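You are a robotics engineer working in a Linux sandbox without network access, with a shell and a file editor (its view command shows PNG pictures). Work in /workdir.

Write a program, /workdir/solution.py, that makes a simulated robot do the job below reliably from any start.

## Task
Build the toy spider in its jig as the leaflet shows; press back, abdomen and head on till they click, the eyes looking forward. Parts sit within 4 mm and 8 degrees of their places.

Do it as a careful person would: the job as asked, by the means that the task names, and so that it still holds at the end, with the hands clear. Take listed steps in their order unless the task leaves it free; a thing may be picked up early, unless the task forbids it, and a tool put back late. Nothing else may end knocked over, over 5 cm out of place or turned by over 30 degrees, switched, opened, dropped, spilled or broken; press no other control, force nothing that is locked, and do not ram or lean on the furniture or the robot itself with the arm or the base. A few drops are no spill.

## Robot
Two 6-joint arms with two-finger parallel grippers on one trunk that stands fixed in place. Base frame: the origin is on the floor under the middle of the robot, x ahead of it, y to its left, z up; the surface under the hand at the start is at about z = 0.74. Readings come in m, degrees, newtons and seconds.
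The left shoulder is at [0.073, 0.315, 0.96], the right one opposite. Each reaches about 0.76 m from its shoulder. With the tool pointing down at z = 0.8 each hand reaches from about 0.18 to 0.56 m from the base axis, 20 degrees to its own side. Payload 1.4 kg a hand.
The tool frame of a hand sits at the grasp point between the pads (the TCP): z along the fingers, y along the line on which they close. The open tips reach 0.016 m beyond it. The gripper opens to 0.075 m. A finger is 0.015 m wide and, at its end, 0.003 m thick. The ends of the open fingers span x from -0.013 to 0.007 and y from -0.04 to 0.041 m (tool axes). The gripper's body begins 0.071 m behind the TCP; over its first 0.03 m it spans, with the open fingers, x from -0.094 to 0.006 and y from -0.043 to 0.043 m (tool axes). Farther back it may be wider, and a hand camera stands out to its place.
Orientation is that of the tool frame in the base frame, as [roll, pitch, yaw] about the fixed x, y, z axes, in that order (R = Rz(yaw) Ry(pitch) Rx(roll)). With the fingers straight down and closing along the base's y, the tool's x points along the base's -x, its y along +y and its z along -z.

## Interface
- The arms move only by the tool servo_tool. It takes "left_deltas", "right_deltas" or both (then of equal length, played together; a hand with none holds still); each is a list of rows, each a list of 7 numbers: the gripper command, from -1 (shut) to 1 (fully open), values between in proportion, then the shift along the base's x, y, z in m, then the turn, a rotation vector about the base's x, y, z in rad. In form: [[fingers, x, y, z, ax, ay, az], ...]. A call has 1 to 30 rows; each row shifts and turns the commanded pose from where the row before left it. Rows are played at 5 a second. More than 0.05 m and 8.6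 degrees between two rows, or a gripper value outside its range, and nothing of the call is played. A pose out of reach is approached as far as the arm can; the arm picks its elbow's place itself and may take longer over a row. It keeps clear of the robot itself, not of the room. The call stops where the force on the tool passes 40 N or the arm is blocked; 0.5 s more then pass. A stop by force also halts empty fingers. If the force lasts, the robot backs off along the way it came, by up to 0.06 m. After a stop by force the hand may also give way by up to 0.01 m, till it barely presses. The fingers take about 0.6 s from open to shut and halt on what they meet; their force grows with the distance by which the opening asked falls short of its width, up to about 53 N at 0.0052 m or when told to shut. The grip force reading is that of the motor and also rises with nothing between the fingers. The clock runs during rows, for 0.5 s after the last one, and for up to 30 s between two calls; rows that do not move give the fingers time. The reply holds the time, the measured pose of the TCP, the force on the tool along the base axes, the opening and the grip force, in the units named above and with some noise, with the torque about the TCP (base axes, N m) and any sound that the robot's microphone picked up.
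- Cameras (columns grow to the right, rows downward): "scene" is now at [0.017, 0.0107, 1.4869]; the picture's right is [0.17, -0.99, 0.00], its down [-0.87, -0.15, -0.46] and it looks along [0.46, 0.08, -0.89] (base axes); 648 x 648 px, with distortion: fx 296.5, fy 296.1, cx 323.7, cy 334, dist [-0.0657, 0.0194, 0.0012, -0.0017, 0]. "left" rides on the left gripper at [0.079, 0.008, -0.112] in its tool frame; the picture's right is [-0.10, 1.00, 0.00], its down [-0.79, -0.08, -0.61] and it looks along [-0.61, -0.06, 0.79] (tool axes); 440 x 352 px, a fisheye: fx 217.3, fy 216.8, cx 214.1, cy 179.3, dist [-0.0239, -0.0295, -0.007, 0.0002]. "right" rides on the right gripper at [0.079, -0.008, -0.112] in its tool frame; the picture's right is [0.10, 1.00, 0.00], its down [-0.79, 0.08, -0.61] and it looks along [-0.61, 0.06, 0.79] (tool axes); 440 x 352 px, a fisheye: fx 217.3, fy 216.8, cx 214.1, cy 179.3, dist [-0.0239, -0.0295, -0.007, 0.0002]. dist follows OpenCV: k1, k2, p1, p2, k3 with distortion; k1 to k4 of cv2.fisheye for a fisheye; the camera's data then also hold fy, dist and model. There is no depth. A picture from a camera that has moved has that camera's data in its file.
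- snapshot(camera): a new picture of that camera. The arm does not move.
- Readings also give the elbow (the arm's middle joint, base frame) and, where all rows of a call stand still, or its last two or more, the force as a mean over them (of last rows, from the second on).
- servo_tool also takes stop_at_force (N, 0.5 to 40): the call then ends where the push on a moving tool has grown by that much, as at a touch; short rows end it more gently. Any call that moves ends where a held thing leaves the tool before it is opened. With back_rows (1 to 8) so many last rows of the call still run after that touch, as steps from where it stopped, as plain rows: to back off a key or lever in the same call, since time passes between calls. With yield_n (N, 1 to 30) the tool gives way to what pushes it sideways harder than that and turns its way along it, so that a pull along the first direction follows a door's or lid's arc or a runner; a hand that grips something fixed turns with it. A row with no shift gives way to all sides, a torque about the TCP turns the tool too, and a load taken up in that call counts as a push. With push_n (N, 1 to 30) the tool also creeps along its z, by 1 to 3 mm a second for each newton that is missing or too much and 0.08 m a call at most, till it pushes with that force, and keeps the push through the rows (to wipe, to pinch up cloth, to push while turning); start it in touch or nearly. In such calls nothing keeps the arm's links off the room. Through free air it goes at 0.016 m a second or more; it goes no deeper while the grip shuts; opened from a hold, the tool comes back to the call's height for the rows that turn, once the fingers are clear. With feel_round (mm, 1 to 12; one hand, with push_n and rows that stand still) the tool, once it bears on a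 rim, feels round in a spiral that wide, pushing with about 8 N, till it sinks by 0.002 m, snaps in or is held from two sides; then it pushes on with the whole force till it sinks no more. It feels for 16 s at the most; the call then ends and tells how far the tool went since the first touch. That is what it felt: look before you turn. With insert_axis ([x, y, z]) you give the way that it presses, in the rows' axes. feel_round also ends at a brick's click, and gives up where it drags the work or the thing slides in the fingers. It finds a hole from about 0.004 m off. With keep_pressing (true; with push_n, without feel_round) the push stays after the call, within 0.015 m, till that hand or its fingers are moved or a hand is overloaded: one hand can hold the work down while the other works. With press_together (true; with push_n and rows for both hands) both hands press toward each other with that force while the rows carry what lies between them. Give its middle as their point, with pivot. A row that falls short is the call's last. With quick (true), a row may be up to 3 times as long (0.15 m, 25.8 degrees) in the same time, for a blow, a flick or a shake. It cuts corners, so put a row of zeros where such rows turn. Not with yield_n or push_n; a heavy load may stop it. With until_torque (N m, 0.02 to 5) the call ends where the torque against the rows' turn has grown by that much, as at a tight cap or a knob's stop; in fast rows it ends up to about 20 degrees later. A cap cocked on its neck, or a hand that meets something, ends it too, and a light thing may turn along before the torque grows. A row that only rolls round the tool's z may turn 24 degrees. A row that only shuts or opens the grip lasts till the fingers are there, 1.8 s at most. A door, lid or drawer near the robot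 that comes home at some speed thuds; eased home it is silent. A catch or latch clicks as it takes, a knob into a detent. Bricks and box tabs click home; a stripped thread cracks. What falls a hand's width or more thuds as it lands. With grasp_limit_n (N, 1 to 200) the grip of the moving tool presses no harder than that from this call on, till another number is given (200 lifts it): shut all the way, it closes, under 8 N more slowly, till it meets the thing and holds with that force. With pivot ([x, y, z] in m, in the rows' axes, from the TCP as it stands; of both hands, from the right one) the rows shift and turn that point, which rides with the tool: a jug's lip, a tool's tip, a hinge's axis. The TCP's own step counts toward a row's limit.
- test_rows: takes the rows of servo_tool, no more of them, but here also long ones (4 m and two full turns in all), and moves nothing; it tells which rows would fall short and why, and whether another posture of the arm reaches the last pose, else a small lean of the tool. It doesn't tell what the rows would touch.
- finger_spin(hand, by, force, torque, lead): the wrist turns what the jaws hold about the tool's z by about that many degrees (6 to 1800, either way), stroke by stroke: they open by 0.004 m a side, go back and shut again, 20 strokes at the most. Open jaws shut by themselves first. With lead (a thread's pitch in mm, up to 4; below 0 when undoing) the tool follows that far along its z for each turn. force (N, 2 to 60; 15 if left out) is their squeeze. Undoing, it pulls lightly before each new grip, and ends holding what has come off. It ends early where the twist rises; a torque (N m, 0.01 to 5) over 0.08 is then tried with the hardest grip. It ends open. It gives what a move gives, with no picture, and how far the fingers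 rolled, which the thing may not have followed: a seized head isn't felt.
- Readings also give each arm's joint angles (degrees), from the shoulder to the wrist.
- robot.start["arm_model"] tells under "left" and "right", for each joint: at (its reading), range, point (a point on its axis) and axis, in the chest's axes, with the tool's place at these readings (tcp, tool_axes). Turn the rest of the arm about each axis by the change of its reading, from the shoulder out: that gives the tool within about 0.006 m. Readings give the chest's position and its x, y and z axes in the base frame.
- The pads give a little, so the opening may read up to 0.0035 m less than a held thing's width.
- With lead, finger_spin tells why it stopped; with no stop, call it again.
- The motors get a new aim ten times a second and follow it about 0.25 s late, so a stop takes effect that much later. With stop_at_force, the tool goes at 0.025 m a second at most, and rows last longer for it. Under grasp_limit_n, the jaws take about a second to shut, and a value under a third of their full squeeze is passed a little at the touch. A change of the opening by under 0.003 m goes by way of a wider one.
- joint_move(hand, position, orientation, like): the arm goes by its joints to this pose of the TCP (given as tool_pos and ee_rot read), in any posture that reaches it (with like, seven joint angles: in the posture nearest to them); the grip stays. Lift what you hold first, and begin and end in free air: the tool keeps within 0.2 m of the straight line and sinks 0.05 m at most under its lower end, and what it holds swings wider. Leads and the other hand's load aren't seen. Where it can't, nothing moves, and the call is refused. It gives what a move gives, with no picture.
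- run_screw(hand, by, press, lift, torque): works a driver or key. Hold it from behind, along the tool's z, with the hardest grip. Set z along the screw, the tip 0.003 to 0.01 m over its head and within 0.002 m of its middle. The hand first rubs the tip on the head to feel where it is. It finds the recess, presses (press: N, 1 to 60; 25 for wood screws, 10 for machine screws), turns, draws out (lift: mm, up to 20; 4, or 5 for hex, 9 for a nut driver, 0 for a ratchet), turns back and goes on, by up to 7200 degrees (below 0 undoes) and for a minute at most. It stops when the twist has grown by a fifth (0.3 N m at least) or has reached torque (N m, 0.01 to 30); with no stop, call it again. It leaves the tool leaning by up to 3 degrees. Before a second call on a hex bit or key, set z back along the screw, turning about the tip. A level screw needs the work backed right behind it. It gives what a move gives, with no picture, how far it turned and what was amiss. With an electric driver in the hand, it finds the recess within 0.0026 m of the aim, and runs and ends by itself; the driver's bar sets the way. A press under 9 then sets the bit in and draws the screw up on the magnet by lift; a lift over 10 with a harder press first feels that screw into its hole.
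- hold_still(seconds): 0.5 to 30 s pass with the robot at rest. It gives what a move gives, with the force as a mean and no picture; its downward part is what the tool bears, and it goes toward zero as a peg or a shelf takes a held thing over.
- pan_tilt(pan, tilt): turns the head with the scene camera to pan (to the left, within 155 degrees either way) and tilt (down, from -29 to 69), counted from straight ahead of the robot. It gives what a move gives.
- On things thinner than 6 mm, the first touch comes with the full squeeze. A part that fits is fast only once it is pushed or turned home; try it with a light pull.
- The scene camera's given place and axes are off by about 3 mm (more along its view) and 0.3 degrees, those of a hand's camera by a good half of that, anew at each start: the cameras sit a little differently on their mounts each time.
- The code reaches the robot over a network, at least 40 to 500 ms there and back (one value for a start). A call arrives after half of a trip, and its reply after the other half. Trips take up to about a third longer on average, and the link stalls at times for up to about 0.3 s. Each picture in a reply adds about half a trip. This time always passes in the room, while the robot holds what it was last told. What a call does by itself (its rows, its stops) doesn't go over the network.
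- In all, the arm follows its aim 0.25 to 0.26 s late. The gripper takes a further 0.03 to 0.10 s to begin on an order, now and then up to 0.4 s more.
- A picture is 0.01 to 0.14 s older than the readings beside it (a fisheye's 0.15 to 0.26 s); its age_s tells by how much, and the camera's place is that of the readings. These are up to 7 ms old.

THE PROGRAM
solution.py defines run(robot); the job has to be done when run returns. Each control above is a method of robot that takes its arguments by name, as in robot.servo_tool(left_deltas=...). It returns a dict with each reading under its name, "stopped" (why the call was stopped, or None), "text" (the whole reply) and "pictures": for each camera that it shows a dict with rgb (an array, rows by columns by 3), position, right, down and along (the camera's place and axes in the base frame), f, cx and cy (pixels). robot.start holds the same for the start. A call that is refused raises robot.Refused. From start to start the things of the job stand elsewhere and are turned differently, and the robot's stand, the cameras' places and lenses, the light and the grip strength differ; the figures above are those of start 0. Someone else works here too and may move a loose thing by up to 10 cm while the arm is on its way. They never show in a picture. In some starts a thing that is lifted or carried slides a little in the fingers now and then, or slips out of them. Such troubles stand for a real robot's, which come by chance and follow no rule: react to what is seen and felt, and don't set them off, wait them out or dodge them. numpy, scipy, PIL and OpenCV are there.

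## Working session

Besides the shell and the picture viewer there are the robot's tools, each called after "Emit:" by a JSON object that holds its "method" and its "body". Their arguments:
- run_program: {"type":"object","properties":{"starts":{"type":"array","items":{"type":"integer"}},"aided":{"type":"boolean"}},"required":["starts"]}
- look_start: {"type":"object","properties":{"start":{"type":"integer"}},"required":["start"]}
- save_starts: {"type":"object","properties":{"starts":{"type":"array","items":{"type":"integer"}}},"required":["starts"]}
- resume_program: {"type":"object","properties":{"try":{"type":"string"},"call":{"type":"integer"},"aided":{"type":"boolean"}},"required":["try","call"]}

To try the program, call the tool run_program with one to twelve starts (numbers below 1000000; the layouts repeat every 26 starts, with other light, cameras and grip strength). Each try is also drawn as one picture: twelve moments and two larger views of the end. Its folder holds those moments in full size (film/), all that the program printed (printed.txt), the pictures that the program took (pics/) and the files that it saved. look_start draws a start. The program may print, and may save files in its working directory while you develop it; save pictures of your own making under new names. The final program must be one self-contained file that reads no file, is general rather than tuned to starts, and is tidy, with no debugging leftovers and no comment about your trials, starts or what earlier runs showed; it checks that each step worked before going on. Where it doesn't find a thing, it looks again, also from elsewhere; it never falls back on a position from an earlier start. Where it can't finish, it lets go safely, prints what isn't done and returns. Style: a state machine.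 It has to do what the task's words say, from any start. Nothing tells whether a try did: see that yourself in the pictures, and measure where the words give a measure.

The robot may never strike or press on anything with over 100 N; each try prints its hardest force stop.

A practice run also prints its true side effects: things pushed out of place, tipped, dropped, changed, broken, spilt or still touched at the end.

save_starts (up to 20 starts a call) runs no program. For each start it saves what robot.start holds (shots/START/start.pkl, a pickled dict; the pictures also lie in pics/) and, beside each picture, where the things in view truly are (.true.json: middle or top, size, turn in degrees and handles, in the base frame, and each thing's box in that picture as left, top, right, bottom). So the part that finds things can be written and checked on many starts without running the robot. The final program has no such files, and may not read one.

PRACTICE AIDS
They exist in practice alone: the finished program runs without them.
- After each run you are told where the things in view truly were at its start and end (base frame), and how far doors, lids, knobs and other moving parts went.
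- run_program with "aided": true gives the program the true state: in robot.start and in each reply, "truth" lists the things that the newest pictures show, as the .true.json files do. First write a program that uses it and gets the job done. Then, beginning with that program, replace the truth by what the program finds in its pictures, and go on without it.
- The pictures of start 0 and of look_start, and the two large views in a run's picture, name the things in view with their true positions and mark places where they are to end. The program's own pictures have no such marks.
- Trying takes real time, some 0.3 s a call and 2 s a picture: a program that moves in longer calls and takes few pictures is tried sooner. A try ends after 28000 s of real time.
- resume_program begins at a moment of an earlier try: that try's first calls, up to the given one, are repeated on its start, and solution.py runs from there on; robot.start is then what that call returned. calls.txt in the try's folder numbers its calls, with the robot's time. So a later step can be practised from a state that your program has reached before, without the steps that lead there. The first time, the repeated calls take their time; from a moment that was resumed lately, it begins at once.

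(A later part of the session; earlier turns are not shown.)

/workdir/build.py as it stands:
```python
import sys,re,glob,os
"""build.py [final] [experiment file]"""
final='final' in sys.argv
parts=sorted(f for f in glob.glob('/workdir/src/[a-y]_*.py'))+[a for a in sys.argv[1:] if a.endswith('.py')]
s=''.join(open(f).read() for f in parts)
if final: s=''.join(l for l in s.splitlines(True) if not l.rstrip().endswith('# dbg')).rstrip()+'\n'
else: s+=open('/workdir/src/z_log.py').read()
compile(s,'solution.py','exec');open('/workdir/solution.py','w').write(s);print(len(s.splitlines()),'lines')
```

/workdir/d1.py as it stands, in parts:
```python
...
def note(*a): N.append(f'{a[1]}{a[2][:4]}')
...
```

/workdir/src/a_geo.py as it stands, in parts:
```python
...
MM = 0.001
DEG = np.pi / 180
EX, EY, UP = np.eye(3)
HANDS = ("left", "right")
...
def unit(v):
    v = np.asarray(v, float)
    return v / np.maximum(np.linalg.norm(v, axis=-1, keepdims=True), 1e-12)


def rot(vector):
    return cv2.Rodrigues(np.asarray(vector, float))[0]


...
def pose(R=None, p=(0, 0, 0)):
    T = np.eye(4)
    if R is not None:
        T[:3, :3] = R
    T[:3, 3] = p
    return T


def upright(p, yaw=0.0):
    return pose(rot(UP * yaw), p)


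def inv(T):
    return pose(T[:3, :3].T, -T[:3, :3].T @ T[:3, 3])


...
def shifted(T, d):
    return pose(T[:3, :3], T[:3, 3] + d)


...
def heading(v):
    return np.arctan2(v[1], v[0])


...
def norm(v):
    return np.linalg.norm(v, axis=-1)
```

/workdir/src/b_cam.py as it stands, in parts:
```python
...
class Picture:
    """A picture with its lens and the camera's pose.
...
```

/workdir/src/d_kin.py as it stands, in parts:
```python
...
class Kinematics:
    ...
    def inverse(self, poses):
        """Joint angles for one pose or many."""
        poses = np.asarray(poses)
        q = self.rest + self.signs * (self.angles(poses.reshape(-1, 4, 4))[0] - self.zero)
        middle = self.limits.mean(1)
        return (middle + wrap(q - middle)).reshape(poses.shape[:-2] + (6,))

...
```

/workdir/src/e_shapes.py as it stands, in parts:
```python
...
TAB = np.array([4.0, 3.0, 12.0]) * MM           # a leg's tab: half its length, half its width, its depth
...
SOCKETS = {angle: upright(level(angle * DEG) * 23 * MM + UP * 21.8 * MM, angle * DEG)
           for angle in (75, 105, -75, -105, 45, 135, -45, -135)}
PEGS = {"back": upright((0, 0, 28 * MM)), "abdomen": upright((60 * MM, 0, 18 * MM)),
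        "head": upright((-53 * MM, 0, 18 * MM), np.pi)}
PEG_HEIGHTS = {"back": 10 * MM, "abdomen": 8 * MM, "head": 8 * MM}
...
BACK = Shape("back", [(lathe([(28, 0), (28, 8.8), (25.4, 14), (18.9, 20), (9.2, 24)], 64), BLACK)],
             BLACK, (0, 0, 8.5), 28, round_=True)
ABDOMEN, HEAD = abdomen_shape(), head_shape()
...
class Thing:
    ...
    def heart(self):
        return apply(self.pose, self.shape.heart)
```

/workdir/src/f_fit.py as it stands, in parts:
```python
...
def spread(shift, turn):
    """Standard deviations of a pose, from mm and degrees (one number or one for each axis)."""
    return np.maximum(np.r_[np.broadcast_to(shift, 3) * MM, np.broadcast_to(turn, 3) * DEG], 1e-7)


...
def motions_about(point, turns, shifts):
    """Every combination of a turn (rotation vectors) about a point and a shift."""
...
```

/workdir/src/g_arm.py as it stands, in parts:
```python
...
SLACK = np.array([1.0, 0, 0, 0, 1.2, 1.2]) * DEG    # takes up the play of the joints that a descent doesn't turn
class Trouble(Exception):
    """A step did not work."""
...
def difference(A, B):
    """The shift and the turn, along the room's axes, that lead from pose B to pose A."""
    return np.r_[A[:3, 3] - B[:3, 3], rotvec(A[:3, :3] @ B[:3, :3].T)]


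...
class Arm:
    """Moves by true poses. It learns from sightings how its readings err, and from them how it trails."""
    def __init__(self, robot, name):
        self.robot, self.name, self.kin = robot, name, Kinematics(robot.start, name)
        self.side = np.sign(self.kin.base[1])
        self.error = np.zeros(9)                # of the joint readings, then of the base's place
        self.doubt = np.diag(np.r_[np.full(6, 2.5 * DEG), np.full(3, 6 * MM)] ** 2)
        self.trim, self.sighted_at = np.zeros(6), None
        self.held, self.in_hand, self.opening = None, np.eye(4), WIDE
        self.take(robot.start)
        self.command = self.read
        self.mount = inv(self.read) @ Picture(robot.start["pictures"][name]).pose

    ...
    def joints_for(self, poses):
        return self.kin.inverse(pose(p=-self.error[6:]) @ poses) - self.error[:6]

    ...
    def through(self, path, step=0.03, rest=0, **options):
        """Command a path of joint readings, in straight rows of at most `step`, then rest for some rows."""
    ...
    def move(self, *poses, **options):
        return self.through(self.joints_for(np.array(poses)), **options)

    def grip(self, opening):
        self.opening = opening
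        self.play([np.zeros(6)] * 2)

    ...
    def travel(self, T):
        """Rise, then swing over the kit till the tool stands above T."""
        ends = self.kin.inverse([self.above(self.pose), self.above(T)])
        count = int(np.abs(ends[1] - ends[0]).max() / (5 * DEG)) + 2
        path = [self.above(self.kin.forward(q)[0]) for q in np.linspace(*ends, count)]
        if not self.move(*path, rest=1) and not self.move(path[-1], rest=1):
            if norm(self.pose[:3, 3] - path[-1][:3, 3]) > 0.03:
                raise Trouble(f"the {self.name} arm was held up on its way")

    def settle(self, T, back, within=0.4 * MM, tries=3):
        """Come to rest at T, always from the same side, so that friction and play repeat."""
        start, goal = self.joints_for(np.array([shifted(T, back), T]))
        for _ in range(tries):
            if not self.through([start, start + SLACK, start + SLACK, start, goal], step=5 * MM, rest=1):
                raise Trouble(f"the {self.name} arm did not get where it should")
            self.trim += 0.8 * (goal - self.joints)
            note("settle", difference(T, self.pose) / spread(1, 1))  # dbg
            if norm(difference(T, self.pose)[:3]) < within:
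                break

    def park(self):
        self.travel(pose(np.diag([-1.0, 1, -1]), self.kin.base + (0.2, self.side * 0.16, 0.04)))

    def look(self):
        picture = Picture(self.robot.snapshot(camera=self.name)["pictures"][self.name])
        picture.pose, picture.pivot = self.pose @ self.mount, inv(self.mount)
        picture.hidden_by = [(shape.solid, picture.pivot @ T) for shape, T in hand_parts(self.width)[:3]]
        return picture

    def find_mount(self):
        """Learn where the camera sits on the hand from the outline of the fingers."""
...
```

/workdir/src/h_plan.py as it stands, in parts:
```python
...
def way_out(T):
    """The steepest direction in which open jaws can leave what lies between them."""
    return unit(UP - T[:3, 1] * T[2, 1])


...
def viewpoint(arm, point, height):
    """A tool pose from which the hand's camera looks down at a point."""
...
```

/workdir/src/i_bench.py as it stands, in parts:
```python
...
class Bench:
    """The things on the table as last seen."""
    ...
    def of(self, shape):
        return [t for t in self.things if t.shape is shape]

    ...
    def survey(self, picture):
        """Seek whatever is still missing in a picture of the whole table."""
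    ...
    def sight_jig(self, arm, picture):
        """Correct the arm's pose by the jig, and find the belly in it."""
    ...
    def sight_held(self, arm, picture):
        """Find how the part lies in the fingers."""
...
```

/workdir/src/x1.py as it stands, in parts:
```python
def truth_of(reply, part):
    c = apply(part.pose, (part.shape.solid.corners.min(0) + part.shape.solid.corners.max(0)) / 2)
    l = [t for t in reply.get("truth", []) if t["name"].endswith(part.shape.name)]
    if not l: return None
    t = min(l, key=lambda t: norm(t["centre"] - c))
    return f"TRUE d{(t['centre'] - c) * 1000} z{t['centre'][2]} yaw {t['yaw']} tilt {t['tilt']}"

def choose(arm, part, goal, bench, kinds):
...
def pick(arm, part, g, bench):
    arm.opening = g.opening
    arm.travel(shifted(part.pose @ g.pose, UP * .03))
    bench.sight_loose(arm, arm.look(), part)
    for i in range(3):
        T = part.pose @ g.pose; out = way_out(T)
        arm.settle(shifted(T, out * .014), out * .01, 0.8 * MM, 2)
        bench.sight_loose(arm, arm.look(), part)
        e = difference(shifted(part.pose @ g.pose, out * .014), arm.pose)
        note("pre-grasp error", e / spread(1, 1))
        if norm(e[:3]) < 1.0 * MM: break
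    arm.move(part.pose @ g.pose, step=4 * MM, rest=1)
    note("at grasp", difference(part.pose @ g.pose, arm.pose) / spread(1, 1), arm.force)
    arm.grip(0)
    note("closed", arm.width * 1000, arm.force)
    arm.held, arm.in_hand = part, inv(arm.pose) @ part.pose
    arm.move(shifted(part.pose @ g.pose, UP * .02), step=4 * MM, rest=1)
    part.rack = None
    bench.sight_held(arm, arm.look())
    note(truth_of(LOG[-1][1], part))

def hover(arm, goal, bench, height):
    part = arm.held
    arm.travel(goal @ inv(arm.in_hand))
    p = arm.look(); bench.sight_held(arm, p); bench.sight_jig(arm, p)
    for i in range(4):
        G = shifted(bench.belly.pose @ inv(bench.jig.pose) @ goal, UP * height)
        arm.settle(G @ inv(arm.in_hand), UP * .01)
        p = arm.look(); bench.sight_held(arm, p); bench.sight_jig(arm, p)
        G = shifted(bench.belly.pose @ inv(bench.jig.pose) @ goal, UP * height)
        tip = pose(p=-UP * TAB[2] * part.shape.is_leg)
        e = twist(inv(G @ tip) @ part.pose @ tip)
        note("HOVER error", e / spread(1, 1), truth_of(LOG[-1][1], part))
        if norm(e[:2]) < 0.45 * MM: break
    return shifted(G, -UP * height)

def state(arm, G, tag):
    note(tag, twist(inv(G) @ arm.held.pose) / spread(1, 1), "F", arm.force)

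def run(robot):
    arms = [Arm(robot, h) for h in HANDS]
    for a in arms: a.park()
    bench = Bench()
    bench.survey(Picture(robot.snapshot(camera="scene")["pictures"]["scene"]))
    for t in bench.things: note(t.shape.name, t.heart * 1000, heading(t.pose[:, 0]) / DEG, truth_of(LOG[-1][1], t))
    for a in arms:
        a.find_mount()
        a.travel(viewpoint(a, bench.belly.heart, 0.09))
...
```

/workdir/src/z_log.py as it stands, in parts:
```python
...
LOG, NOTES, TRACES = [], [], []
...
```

View /workdir/v/a.png

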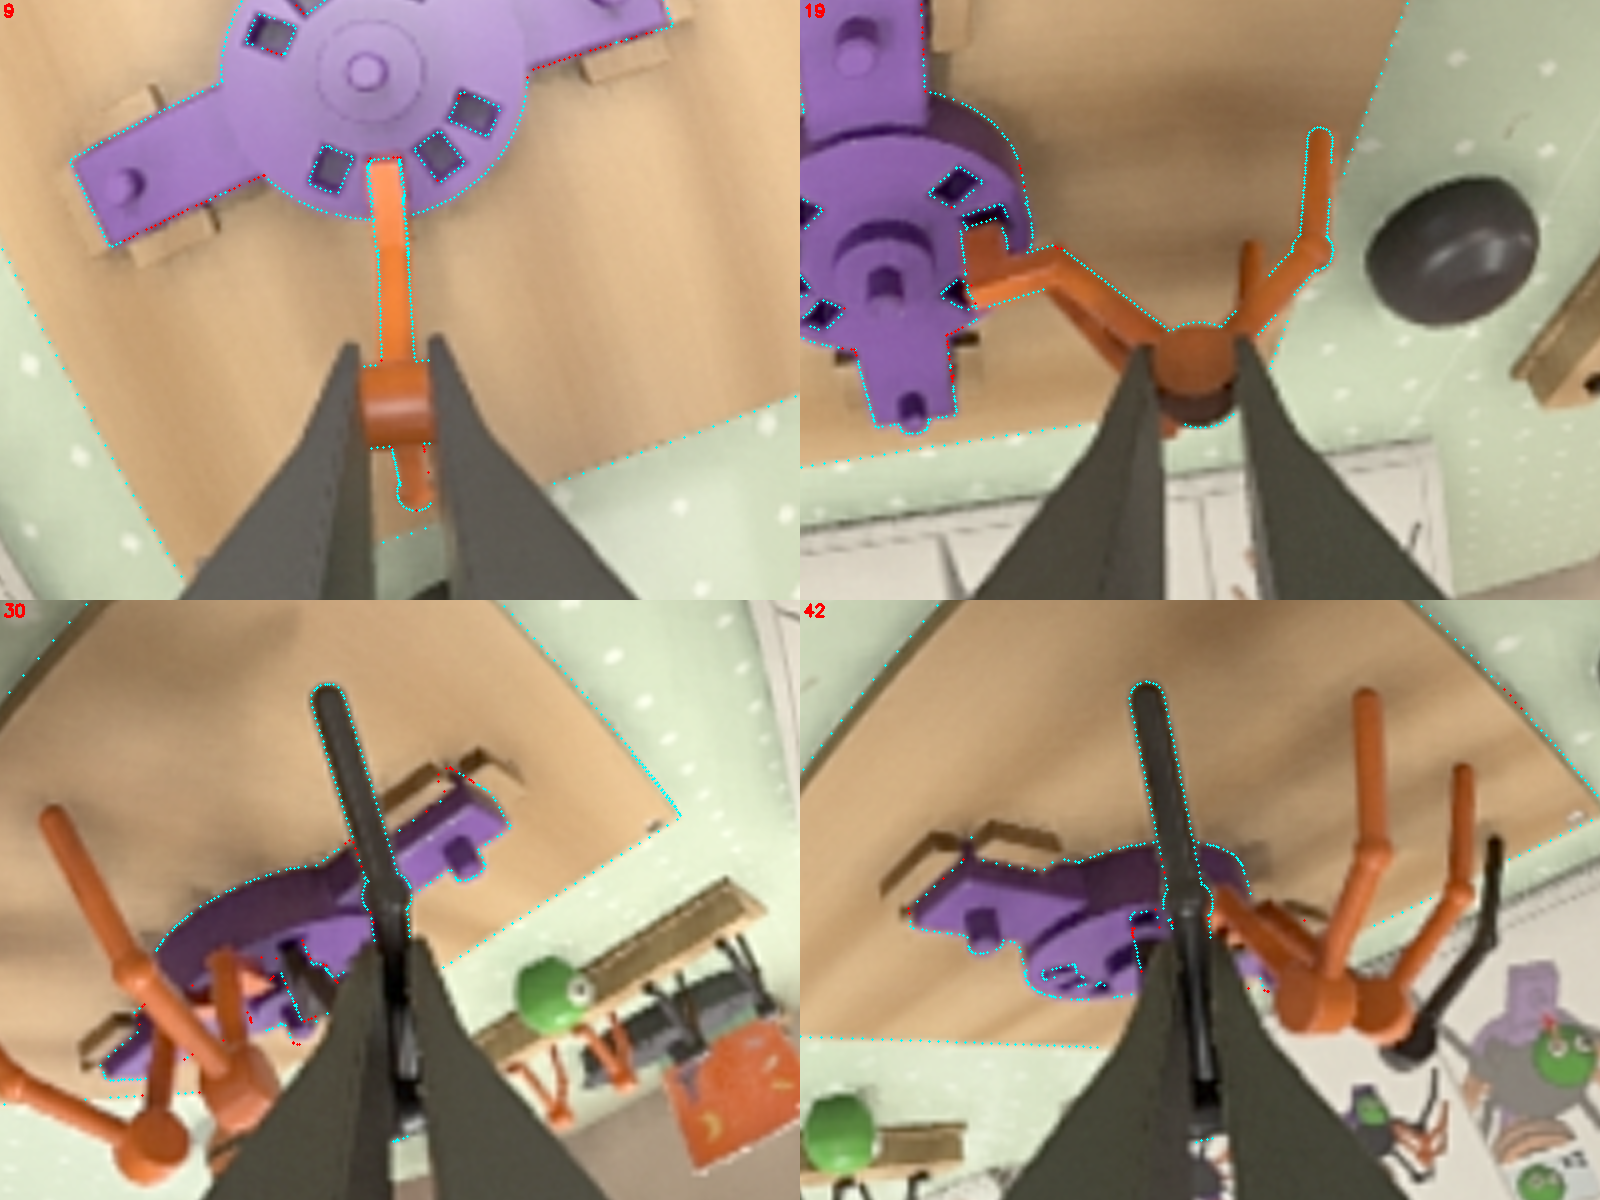

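```bash
cd /workdir && python3 - <<'E'
s=open('src/g_arm.py').read()
a=s.index('    def settle(');b=s.index('    def park(')
s=s[:a]+'''    def settle(self, T, back):
        """Come to rest at T, always from the same side, so that friction and play repeat."""
        start, goal = self.joints_for(np.array([shifted(T, back), T]))
        if not self.through([start, start + SLACK, start + SLACK, start, goal], step=4 * MM, rest=1):
            raise Trouble(f"the {self.name} arm did not get where it should")
        self.settlings += 1
        self.trim += (goal - self.joints) / min(self.settlings, 3)
        note("settle", difference(T, self.pose) / spread(1, 1))  # dbg

'''+s[b:]
s=s.replace("self.trim, self.sighted_at = np.zeros(6), None","self.trim, self.settlings, self.sighted_at = np.zeros(6), 0, None")
s=s.replace("        ends = self.kin.inverse([self.above","        self.settlings = 0\n        ends = self.kin.inverse([self.above")
open('src/g_arm.py','w').write(s)
s=open('src/x1.py').read()
s=s[:s.index('def run(')].replace(", 0.8 * MM, 2)",")").replace("if norm(e[:2]) < 0.45 * MM: break","").replace("for i in range(4):\n        G =","for i in range(2):\n        G =")
s=s.replace('''    arm.move(shifted(part.pose @ g.pose, UP * .02), step=4 * MM, rest=1)
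''','''    T = arm.pose
    if part.rack:
        tab = part.pose[:3, 3] - UP * .006
        T = motions_about(tab, unit(np.cross(UP, part.rack.heart - tab)) * 3 * DEG, np.zeros(3))[0] @ T
    arm.move(shifted(T, UP * .002), shifted(T, UP * .022), step=4 * MM, rest=1)
''')
open('src/x0.py','w').write(s)
E
cat > src/x2.py <<'E'
def run(robot):
    arms = [Arm(robot, h) for h in HANDS]
    for a in arms: a.park()
    bench = Bench()
    bench.survey(Picture(robot.snapshot(camera="scene")["pictures"]["scene"]))
    for a in arms:
        a.find_mount()
        a.travel(viewpoint(a, bench.belly.heart, 0.09))
        bench.sight_jig(a, a.look())
        legs = sorted([t for t in bench.things if t.shape.is_leg and (t.heart[1] - bench.belly.heart[1]) * a.side > 0], key=lambda t: t.heart[0])
        leg = legs[0]
        goal = bench.jig.pose @ SOCKETS[int(75 * a.side)]
        g = choose(a, leg, goal, bench, ("rim",))
        note("=====", a.name, g.kind, g.cost * 3)
        pick(a, leg, g, bench)
        G = hover(a, goal, bench, TAB[2] + 2.5 * MM)
        out = G[:3, :3].T @ unit((G[:3, 3] - a.kin.base) * (1, 1, 0)); c = np.sign(out) * (1, 1, 0)
        for mode in (0, 1, -1):
            for dy in (-2, -1, 0, 1, 2):
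                row = []
                for dx in (-2, -1, 0, 1, 2):
                    def at(d, k, z): return G @ pose(p=(np.array([dx, dy, z]) + d * c * mode) * MM) @ pose(rot(np.cross(UP, c * (4, 5, 0)) * DEG * k * mode)) @ pose(p=UP * TAB[2]) @ inv(a.in_hand)
                    a.settle(at(-1.5, 1, 3), UP * .006)
                    a.move(*([at(-1.5, 1, -0.8), at(1.5, 1, -1.5), at(0.5, 0.5, -3)] if mode else []), at(0, 0, -4), step=1.2 * MM, rest=2)
                    row.append(f"{(leg.pose - G)[2, 3] * 1000 - 12:5.1f}/{a.force[2]:4.1f}")
                note("PECK", mode, dy, *row)
            a.settle(shifted(G, UP * .0145) @ inv(a.in_hand), UP * .01)
            p = a.look(); bench.sight_held(a, p); bench.sight_jig(a, p)
        for i in range(8):
            a.settle(shifted(G, UP * .0145) @ inv(a.in_hand), UP * .01)
            a.move(shifted(G, UP * .008) @ inv(a.in_hand), step=1.2 * MM, rest=2)
            if (leg.pose - G)[2, 3] < .0095 and a.force[2] < 3.5: break
        a.move(G @ inv(a.in_hand), step=2 * MM, rest=2); state(a, G, "down")
        a.held = None
        a.grip(g.opening)
        a.move(shifted(a.pose, way_out(a.pose) * .024), step=6 * MM, rest=1)
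        a.look(); leg.pose = G
        note("RESULT", truth_of(LOG[-1][1], leg))
        a.park()
    for shape in (BACK, ABDOMEN, HEAD):
        part = bench.of(shape)[0]
        opts = []
        for a in arms:
            for yaw in range(-90, 91, 15):
                goal = bench.jig.pose @ pose(p=PEGS[shape.name][:3, 3]) @ upright((0, 0, 0), heading(part.pose[:, 0]) + yaw * DEG)
                g = choose(a, part, goal, bench, ("",))
                if g: opts.append((g.cost + abs(yaw) / 100, a, goal, g))
        _, a, goal, g = min(opts, key=lambda o: o[0])
        note("=====", shape.name, a.name, g.cost * 3)
        pick(a, part, g, bench)
        G = hover(a, goal, bench, PEG_HEIGHTS[shape.name] + 3 * MM)
        for z in np.arange(10, -16, -2):
            ok = a.move(shifted(G, UP * z * MM) @ inv(a.in_hand), step=1.2 * MM, rest=2); state(a, G, f"down {z}")
            if not ok or "click" in a.reply["text"] or a.force[2] > 30: break
        p = a.look(); bench.sight_held(a, p); bench.sight_jig(a, p); state(a, G, "seen"); note(truth_of(LOG[-1][1], part))
        a.move(shifted(a.pose, UP * .001), rest=2)
        a.held = None
        a.grip(g.width + .008)
        a.move(shifted(a.pose, way_out(a.pose) * .024), step=6 * MM, rest=1)
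        a.look(); part.pose = G
        note("RESULT", truth_of(LOG[-1][1], part))
        a.park()
E
python3 build.py src/x0.py src/x2.py
```

```text
1147 lines
```

Emit:
{"method": "run_program", "body": {"starts": [15,11], "aided": true}}

```text
start 15: the program ran to its end; ended at 1277 s after 445 calls; force stops 0; side effects: spider tail is still touched; spider back is still touched; picture: runs/009_start15/film.png
truly, at the start (base frame, m): short leg middle [0.381, 0.192, 0.775], turned 103.0 degrees; short leg middle [0.426, 0.202, 0.775], turned 103.0 degrees; long leg middle [0.469, 0.22, 0.777], turned 103.0 degrees; long leg middle [0.514, 0.231, 0.777], turned 103.0 degrees; short leg middle [0.431, -0.285, 0.775], turned -91.0 degrees; short leg middle [0.477, -0.286, 0.775], turned -91.0 degrees; long leg middle [0.523, -0.295, 0.777], turned -91.0 degrees; long leg middle [0.569, -0.296, 0.777], turned -91.0 degrees; spider back middle [0.648, 0.074, 0.752], turned -164.0 degrees; spider abdomen middle [0.717, -0.302, 0.764], turned -122.0 degrees; spider head middle [0.308, -0.242, 0.756], turned -6.0 degrees; bare tree middle [0.335, 0.62, 0.796], turned -90.0 degrees; house side middle [0.26, 0.62, 0.779], turned -90.0 degrees; window gable middle [0.41, 0.62, 0.811], turned -90.0 degrees; slotted block middle [0.335, 0.62, 0.748], turned -90.0 degrees; ball of twine middle [0.493, 0.415, 0.776], turned -102.0 degrees
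truly, at the end (base frame, m): short leg middle [0.521, 0.063, 0.776], turned 76.0 degrees; short leg middle [0.426, 0.203, 0.775], turned 103.0 degrees; long leg middle [0.469, 0.221, 0.777], turned 103.0 degrees; long leg middle [0.514, 0.231, 0.777], turned 103.0 degrees; short leg middle [0.522, -0.052, 0.776], turned -75.0 degrees; long leg middle [0.523, -0.295, 0.777], turned -91.0 degrees; long leg middle [0.569, -0.296, 0.777], turned -91.0 degrees; spider back middle [0.507, 0.005, 0.782], turned 167.0 degrees; spider abdomen middle [0.567, 0.006, 0.782], turned -92.0 degrees; spider head middle [0.308, -0.242, 0.756], turned -6.0 degrees; spider belly middle [0.509, 0.005, 0.764], turned -90.0 degrees; leg block middle [0.448, 0.212, 0.751], turned -77.0 degrees; house side middle [0.26, 0.62, 0.779], turned -90.0 degrees; bare tree middle [0.335, 0.62, 0.796], turned -90.0 degrees; leaflet middle [0.814, -0.013, 0.873], turned -85.0 degrees; window gable middle [0.41, 0.62, 0.811], turned -90.0 degrees
Traceback (most recent call last):
  File "solution.py", line 1139, in run
    _run(Logged(robot))
    ~~~~^^^^^^^^^^^^^^^
  File "solution.py", line 1077, in run
    p = a.look(); bench.sight_held(a, p); bench.sight_jig(a, p); state(a, G, "seen"); note(truth_of(LOG[-1][1], part))
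                                          ~~~~~~~~~~~~~~~^^^^^^
  File "solution.py", line 923, in sight_jig
    raise Trouble("the belly was not recognised")
<run_path>.Trouble: the belly was not recognised

start 11: the program ran to its end; ended at 1359 s after 488 calls; force stops 0; side effects: none; picture: runs/009_start11/film.png
truly, at the start (base frame, m): short leg middle [0.421, 0.246, 0.775], turned 100.0 degrees; short leg middle [0.466, 0.254, 0.775], turned 100.0 degrees; long leg middle [0.51, 0.27, 0.777], turned 100.0 degrees; long leg middle [0.555, 0.278, 0.777], turned 100.0 degrees; short leg middle [0.462, -0.269, 0.775], turned -105.0 degrees; short leg middle [0.507, -0.281, 0.775], turned -105.0 degrees; long leg middle [0.549, -0.301, 0.777], turned -105.0 degrees; long leg middle [0.593, -0.313, 0.777], turned -105.0 degrees; spider back middle [0.343, -0.021, 0.752], turned 77.0 degrees; spider abdomen middle [0.501, -0.148, 0.764], turned 39.0 degrees; spider head middle [0.413, 0.051, 0.756], turned -92.0 degrees; house side middle [0.31, 0.62, 0.779], turned -90.0 degrees; bare tree middle [0.385, 0.62, 0.796], turned -90.0 degrees; slotted block middle [0.385, 0.62, 0.748], turned -90.0 degrees; window gable middle [0.46, 0.62, 0.811], turned -90.0 degrees; ball of twine middle [0.581, 0.408, 0.776], turned -100.0 degrees
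truly, at the end (base frame, m): short leg middle [0.572, 0.062, 0.775], turned 73.0 degrees; short leg middle [0.466, 0.254, 0.775], turned 100.0 degrees; long leg middle [0.51, 0.27, 0.777], turned 100.0 degrees; long leg middle [0.555, 0.278, 0.777], turned 100.0 degrees; short leg middle [0.571, -0.052, 0.775], turned -75.0 degrees; short leg middle [0.506, -0.281, 0.775], turned -105.0 degrees; long leg middle [0.549, -0.301, 0.777], turned -105.0 degrees; long leg middle [0.593, -0.313, 0.777], turned -105.0 degrees; spider back middle [0.555, 0.005, 0.781], turned 75.0 degrees; spider abdomen middle [0.615, 0.005, 0.782], turned 40.0 degrees; spider head middle [0.502, -0.167, 0.758], turned 2.0 degrees; house side middle [0.31, 0.62, 0.779], turned -90.0 degrees; slotted block middle [0.385, 0.62, 0.748], turned -90.0 degrees; window gable middle [0.46, 0.62, 0.811], turned -90.0 degrees; treat insert middle [0.545, -0.54, 0.764], turned -80.0 degrees; ball of twine middle [0.581, 0.408, 0.776], turned -100.0 degrees
```

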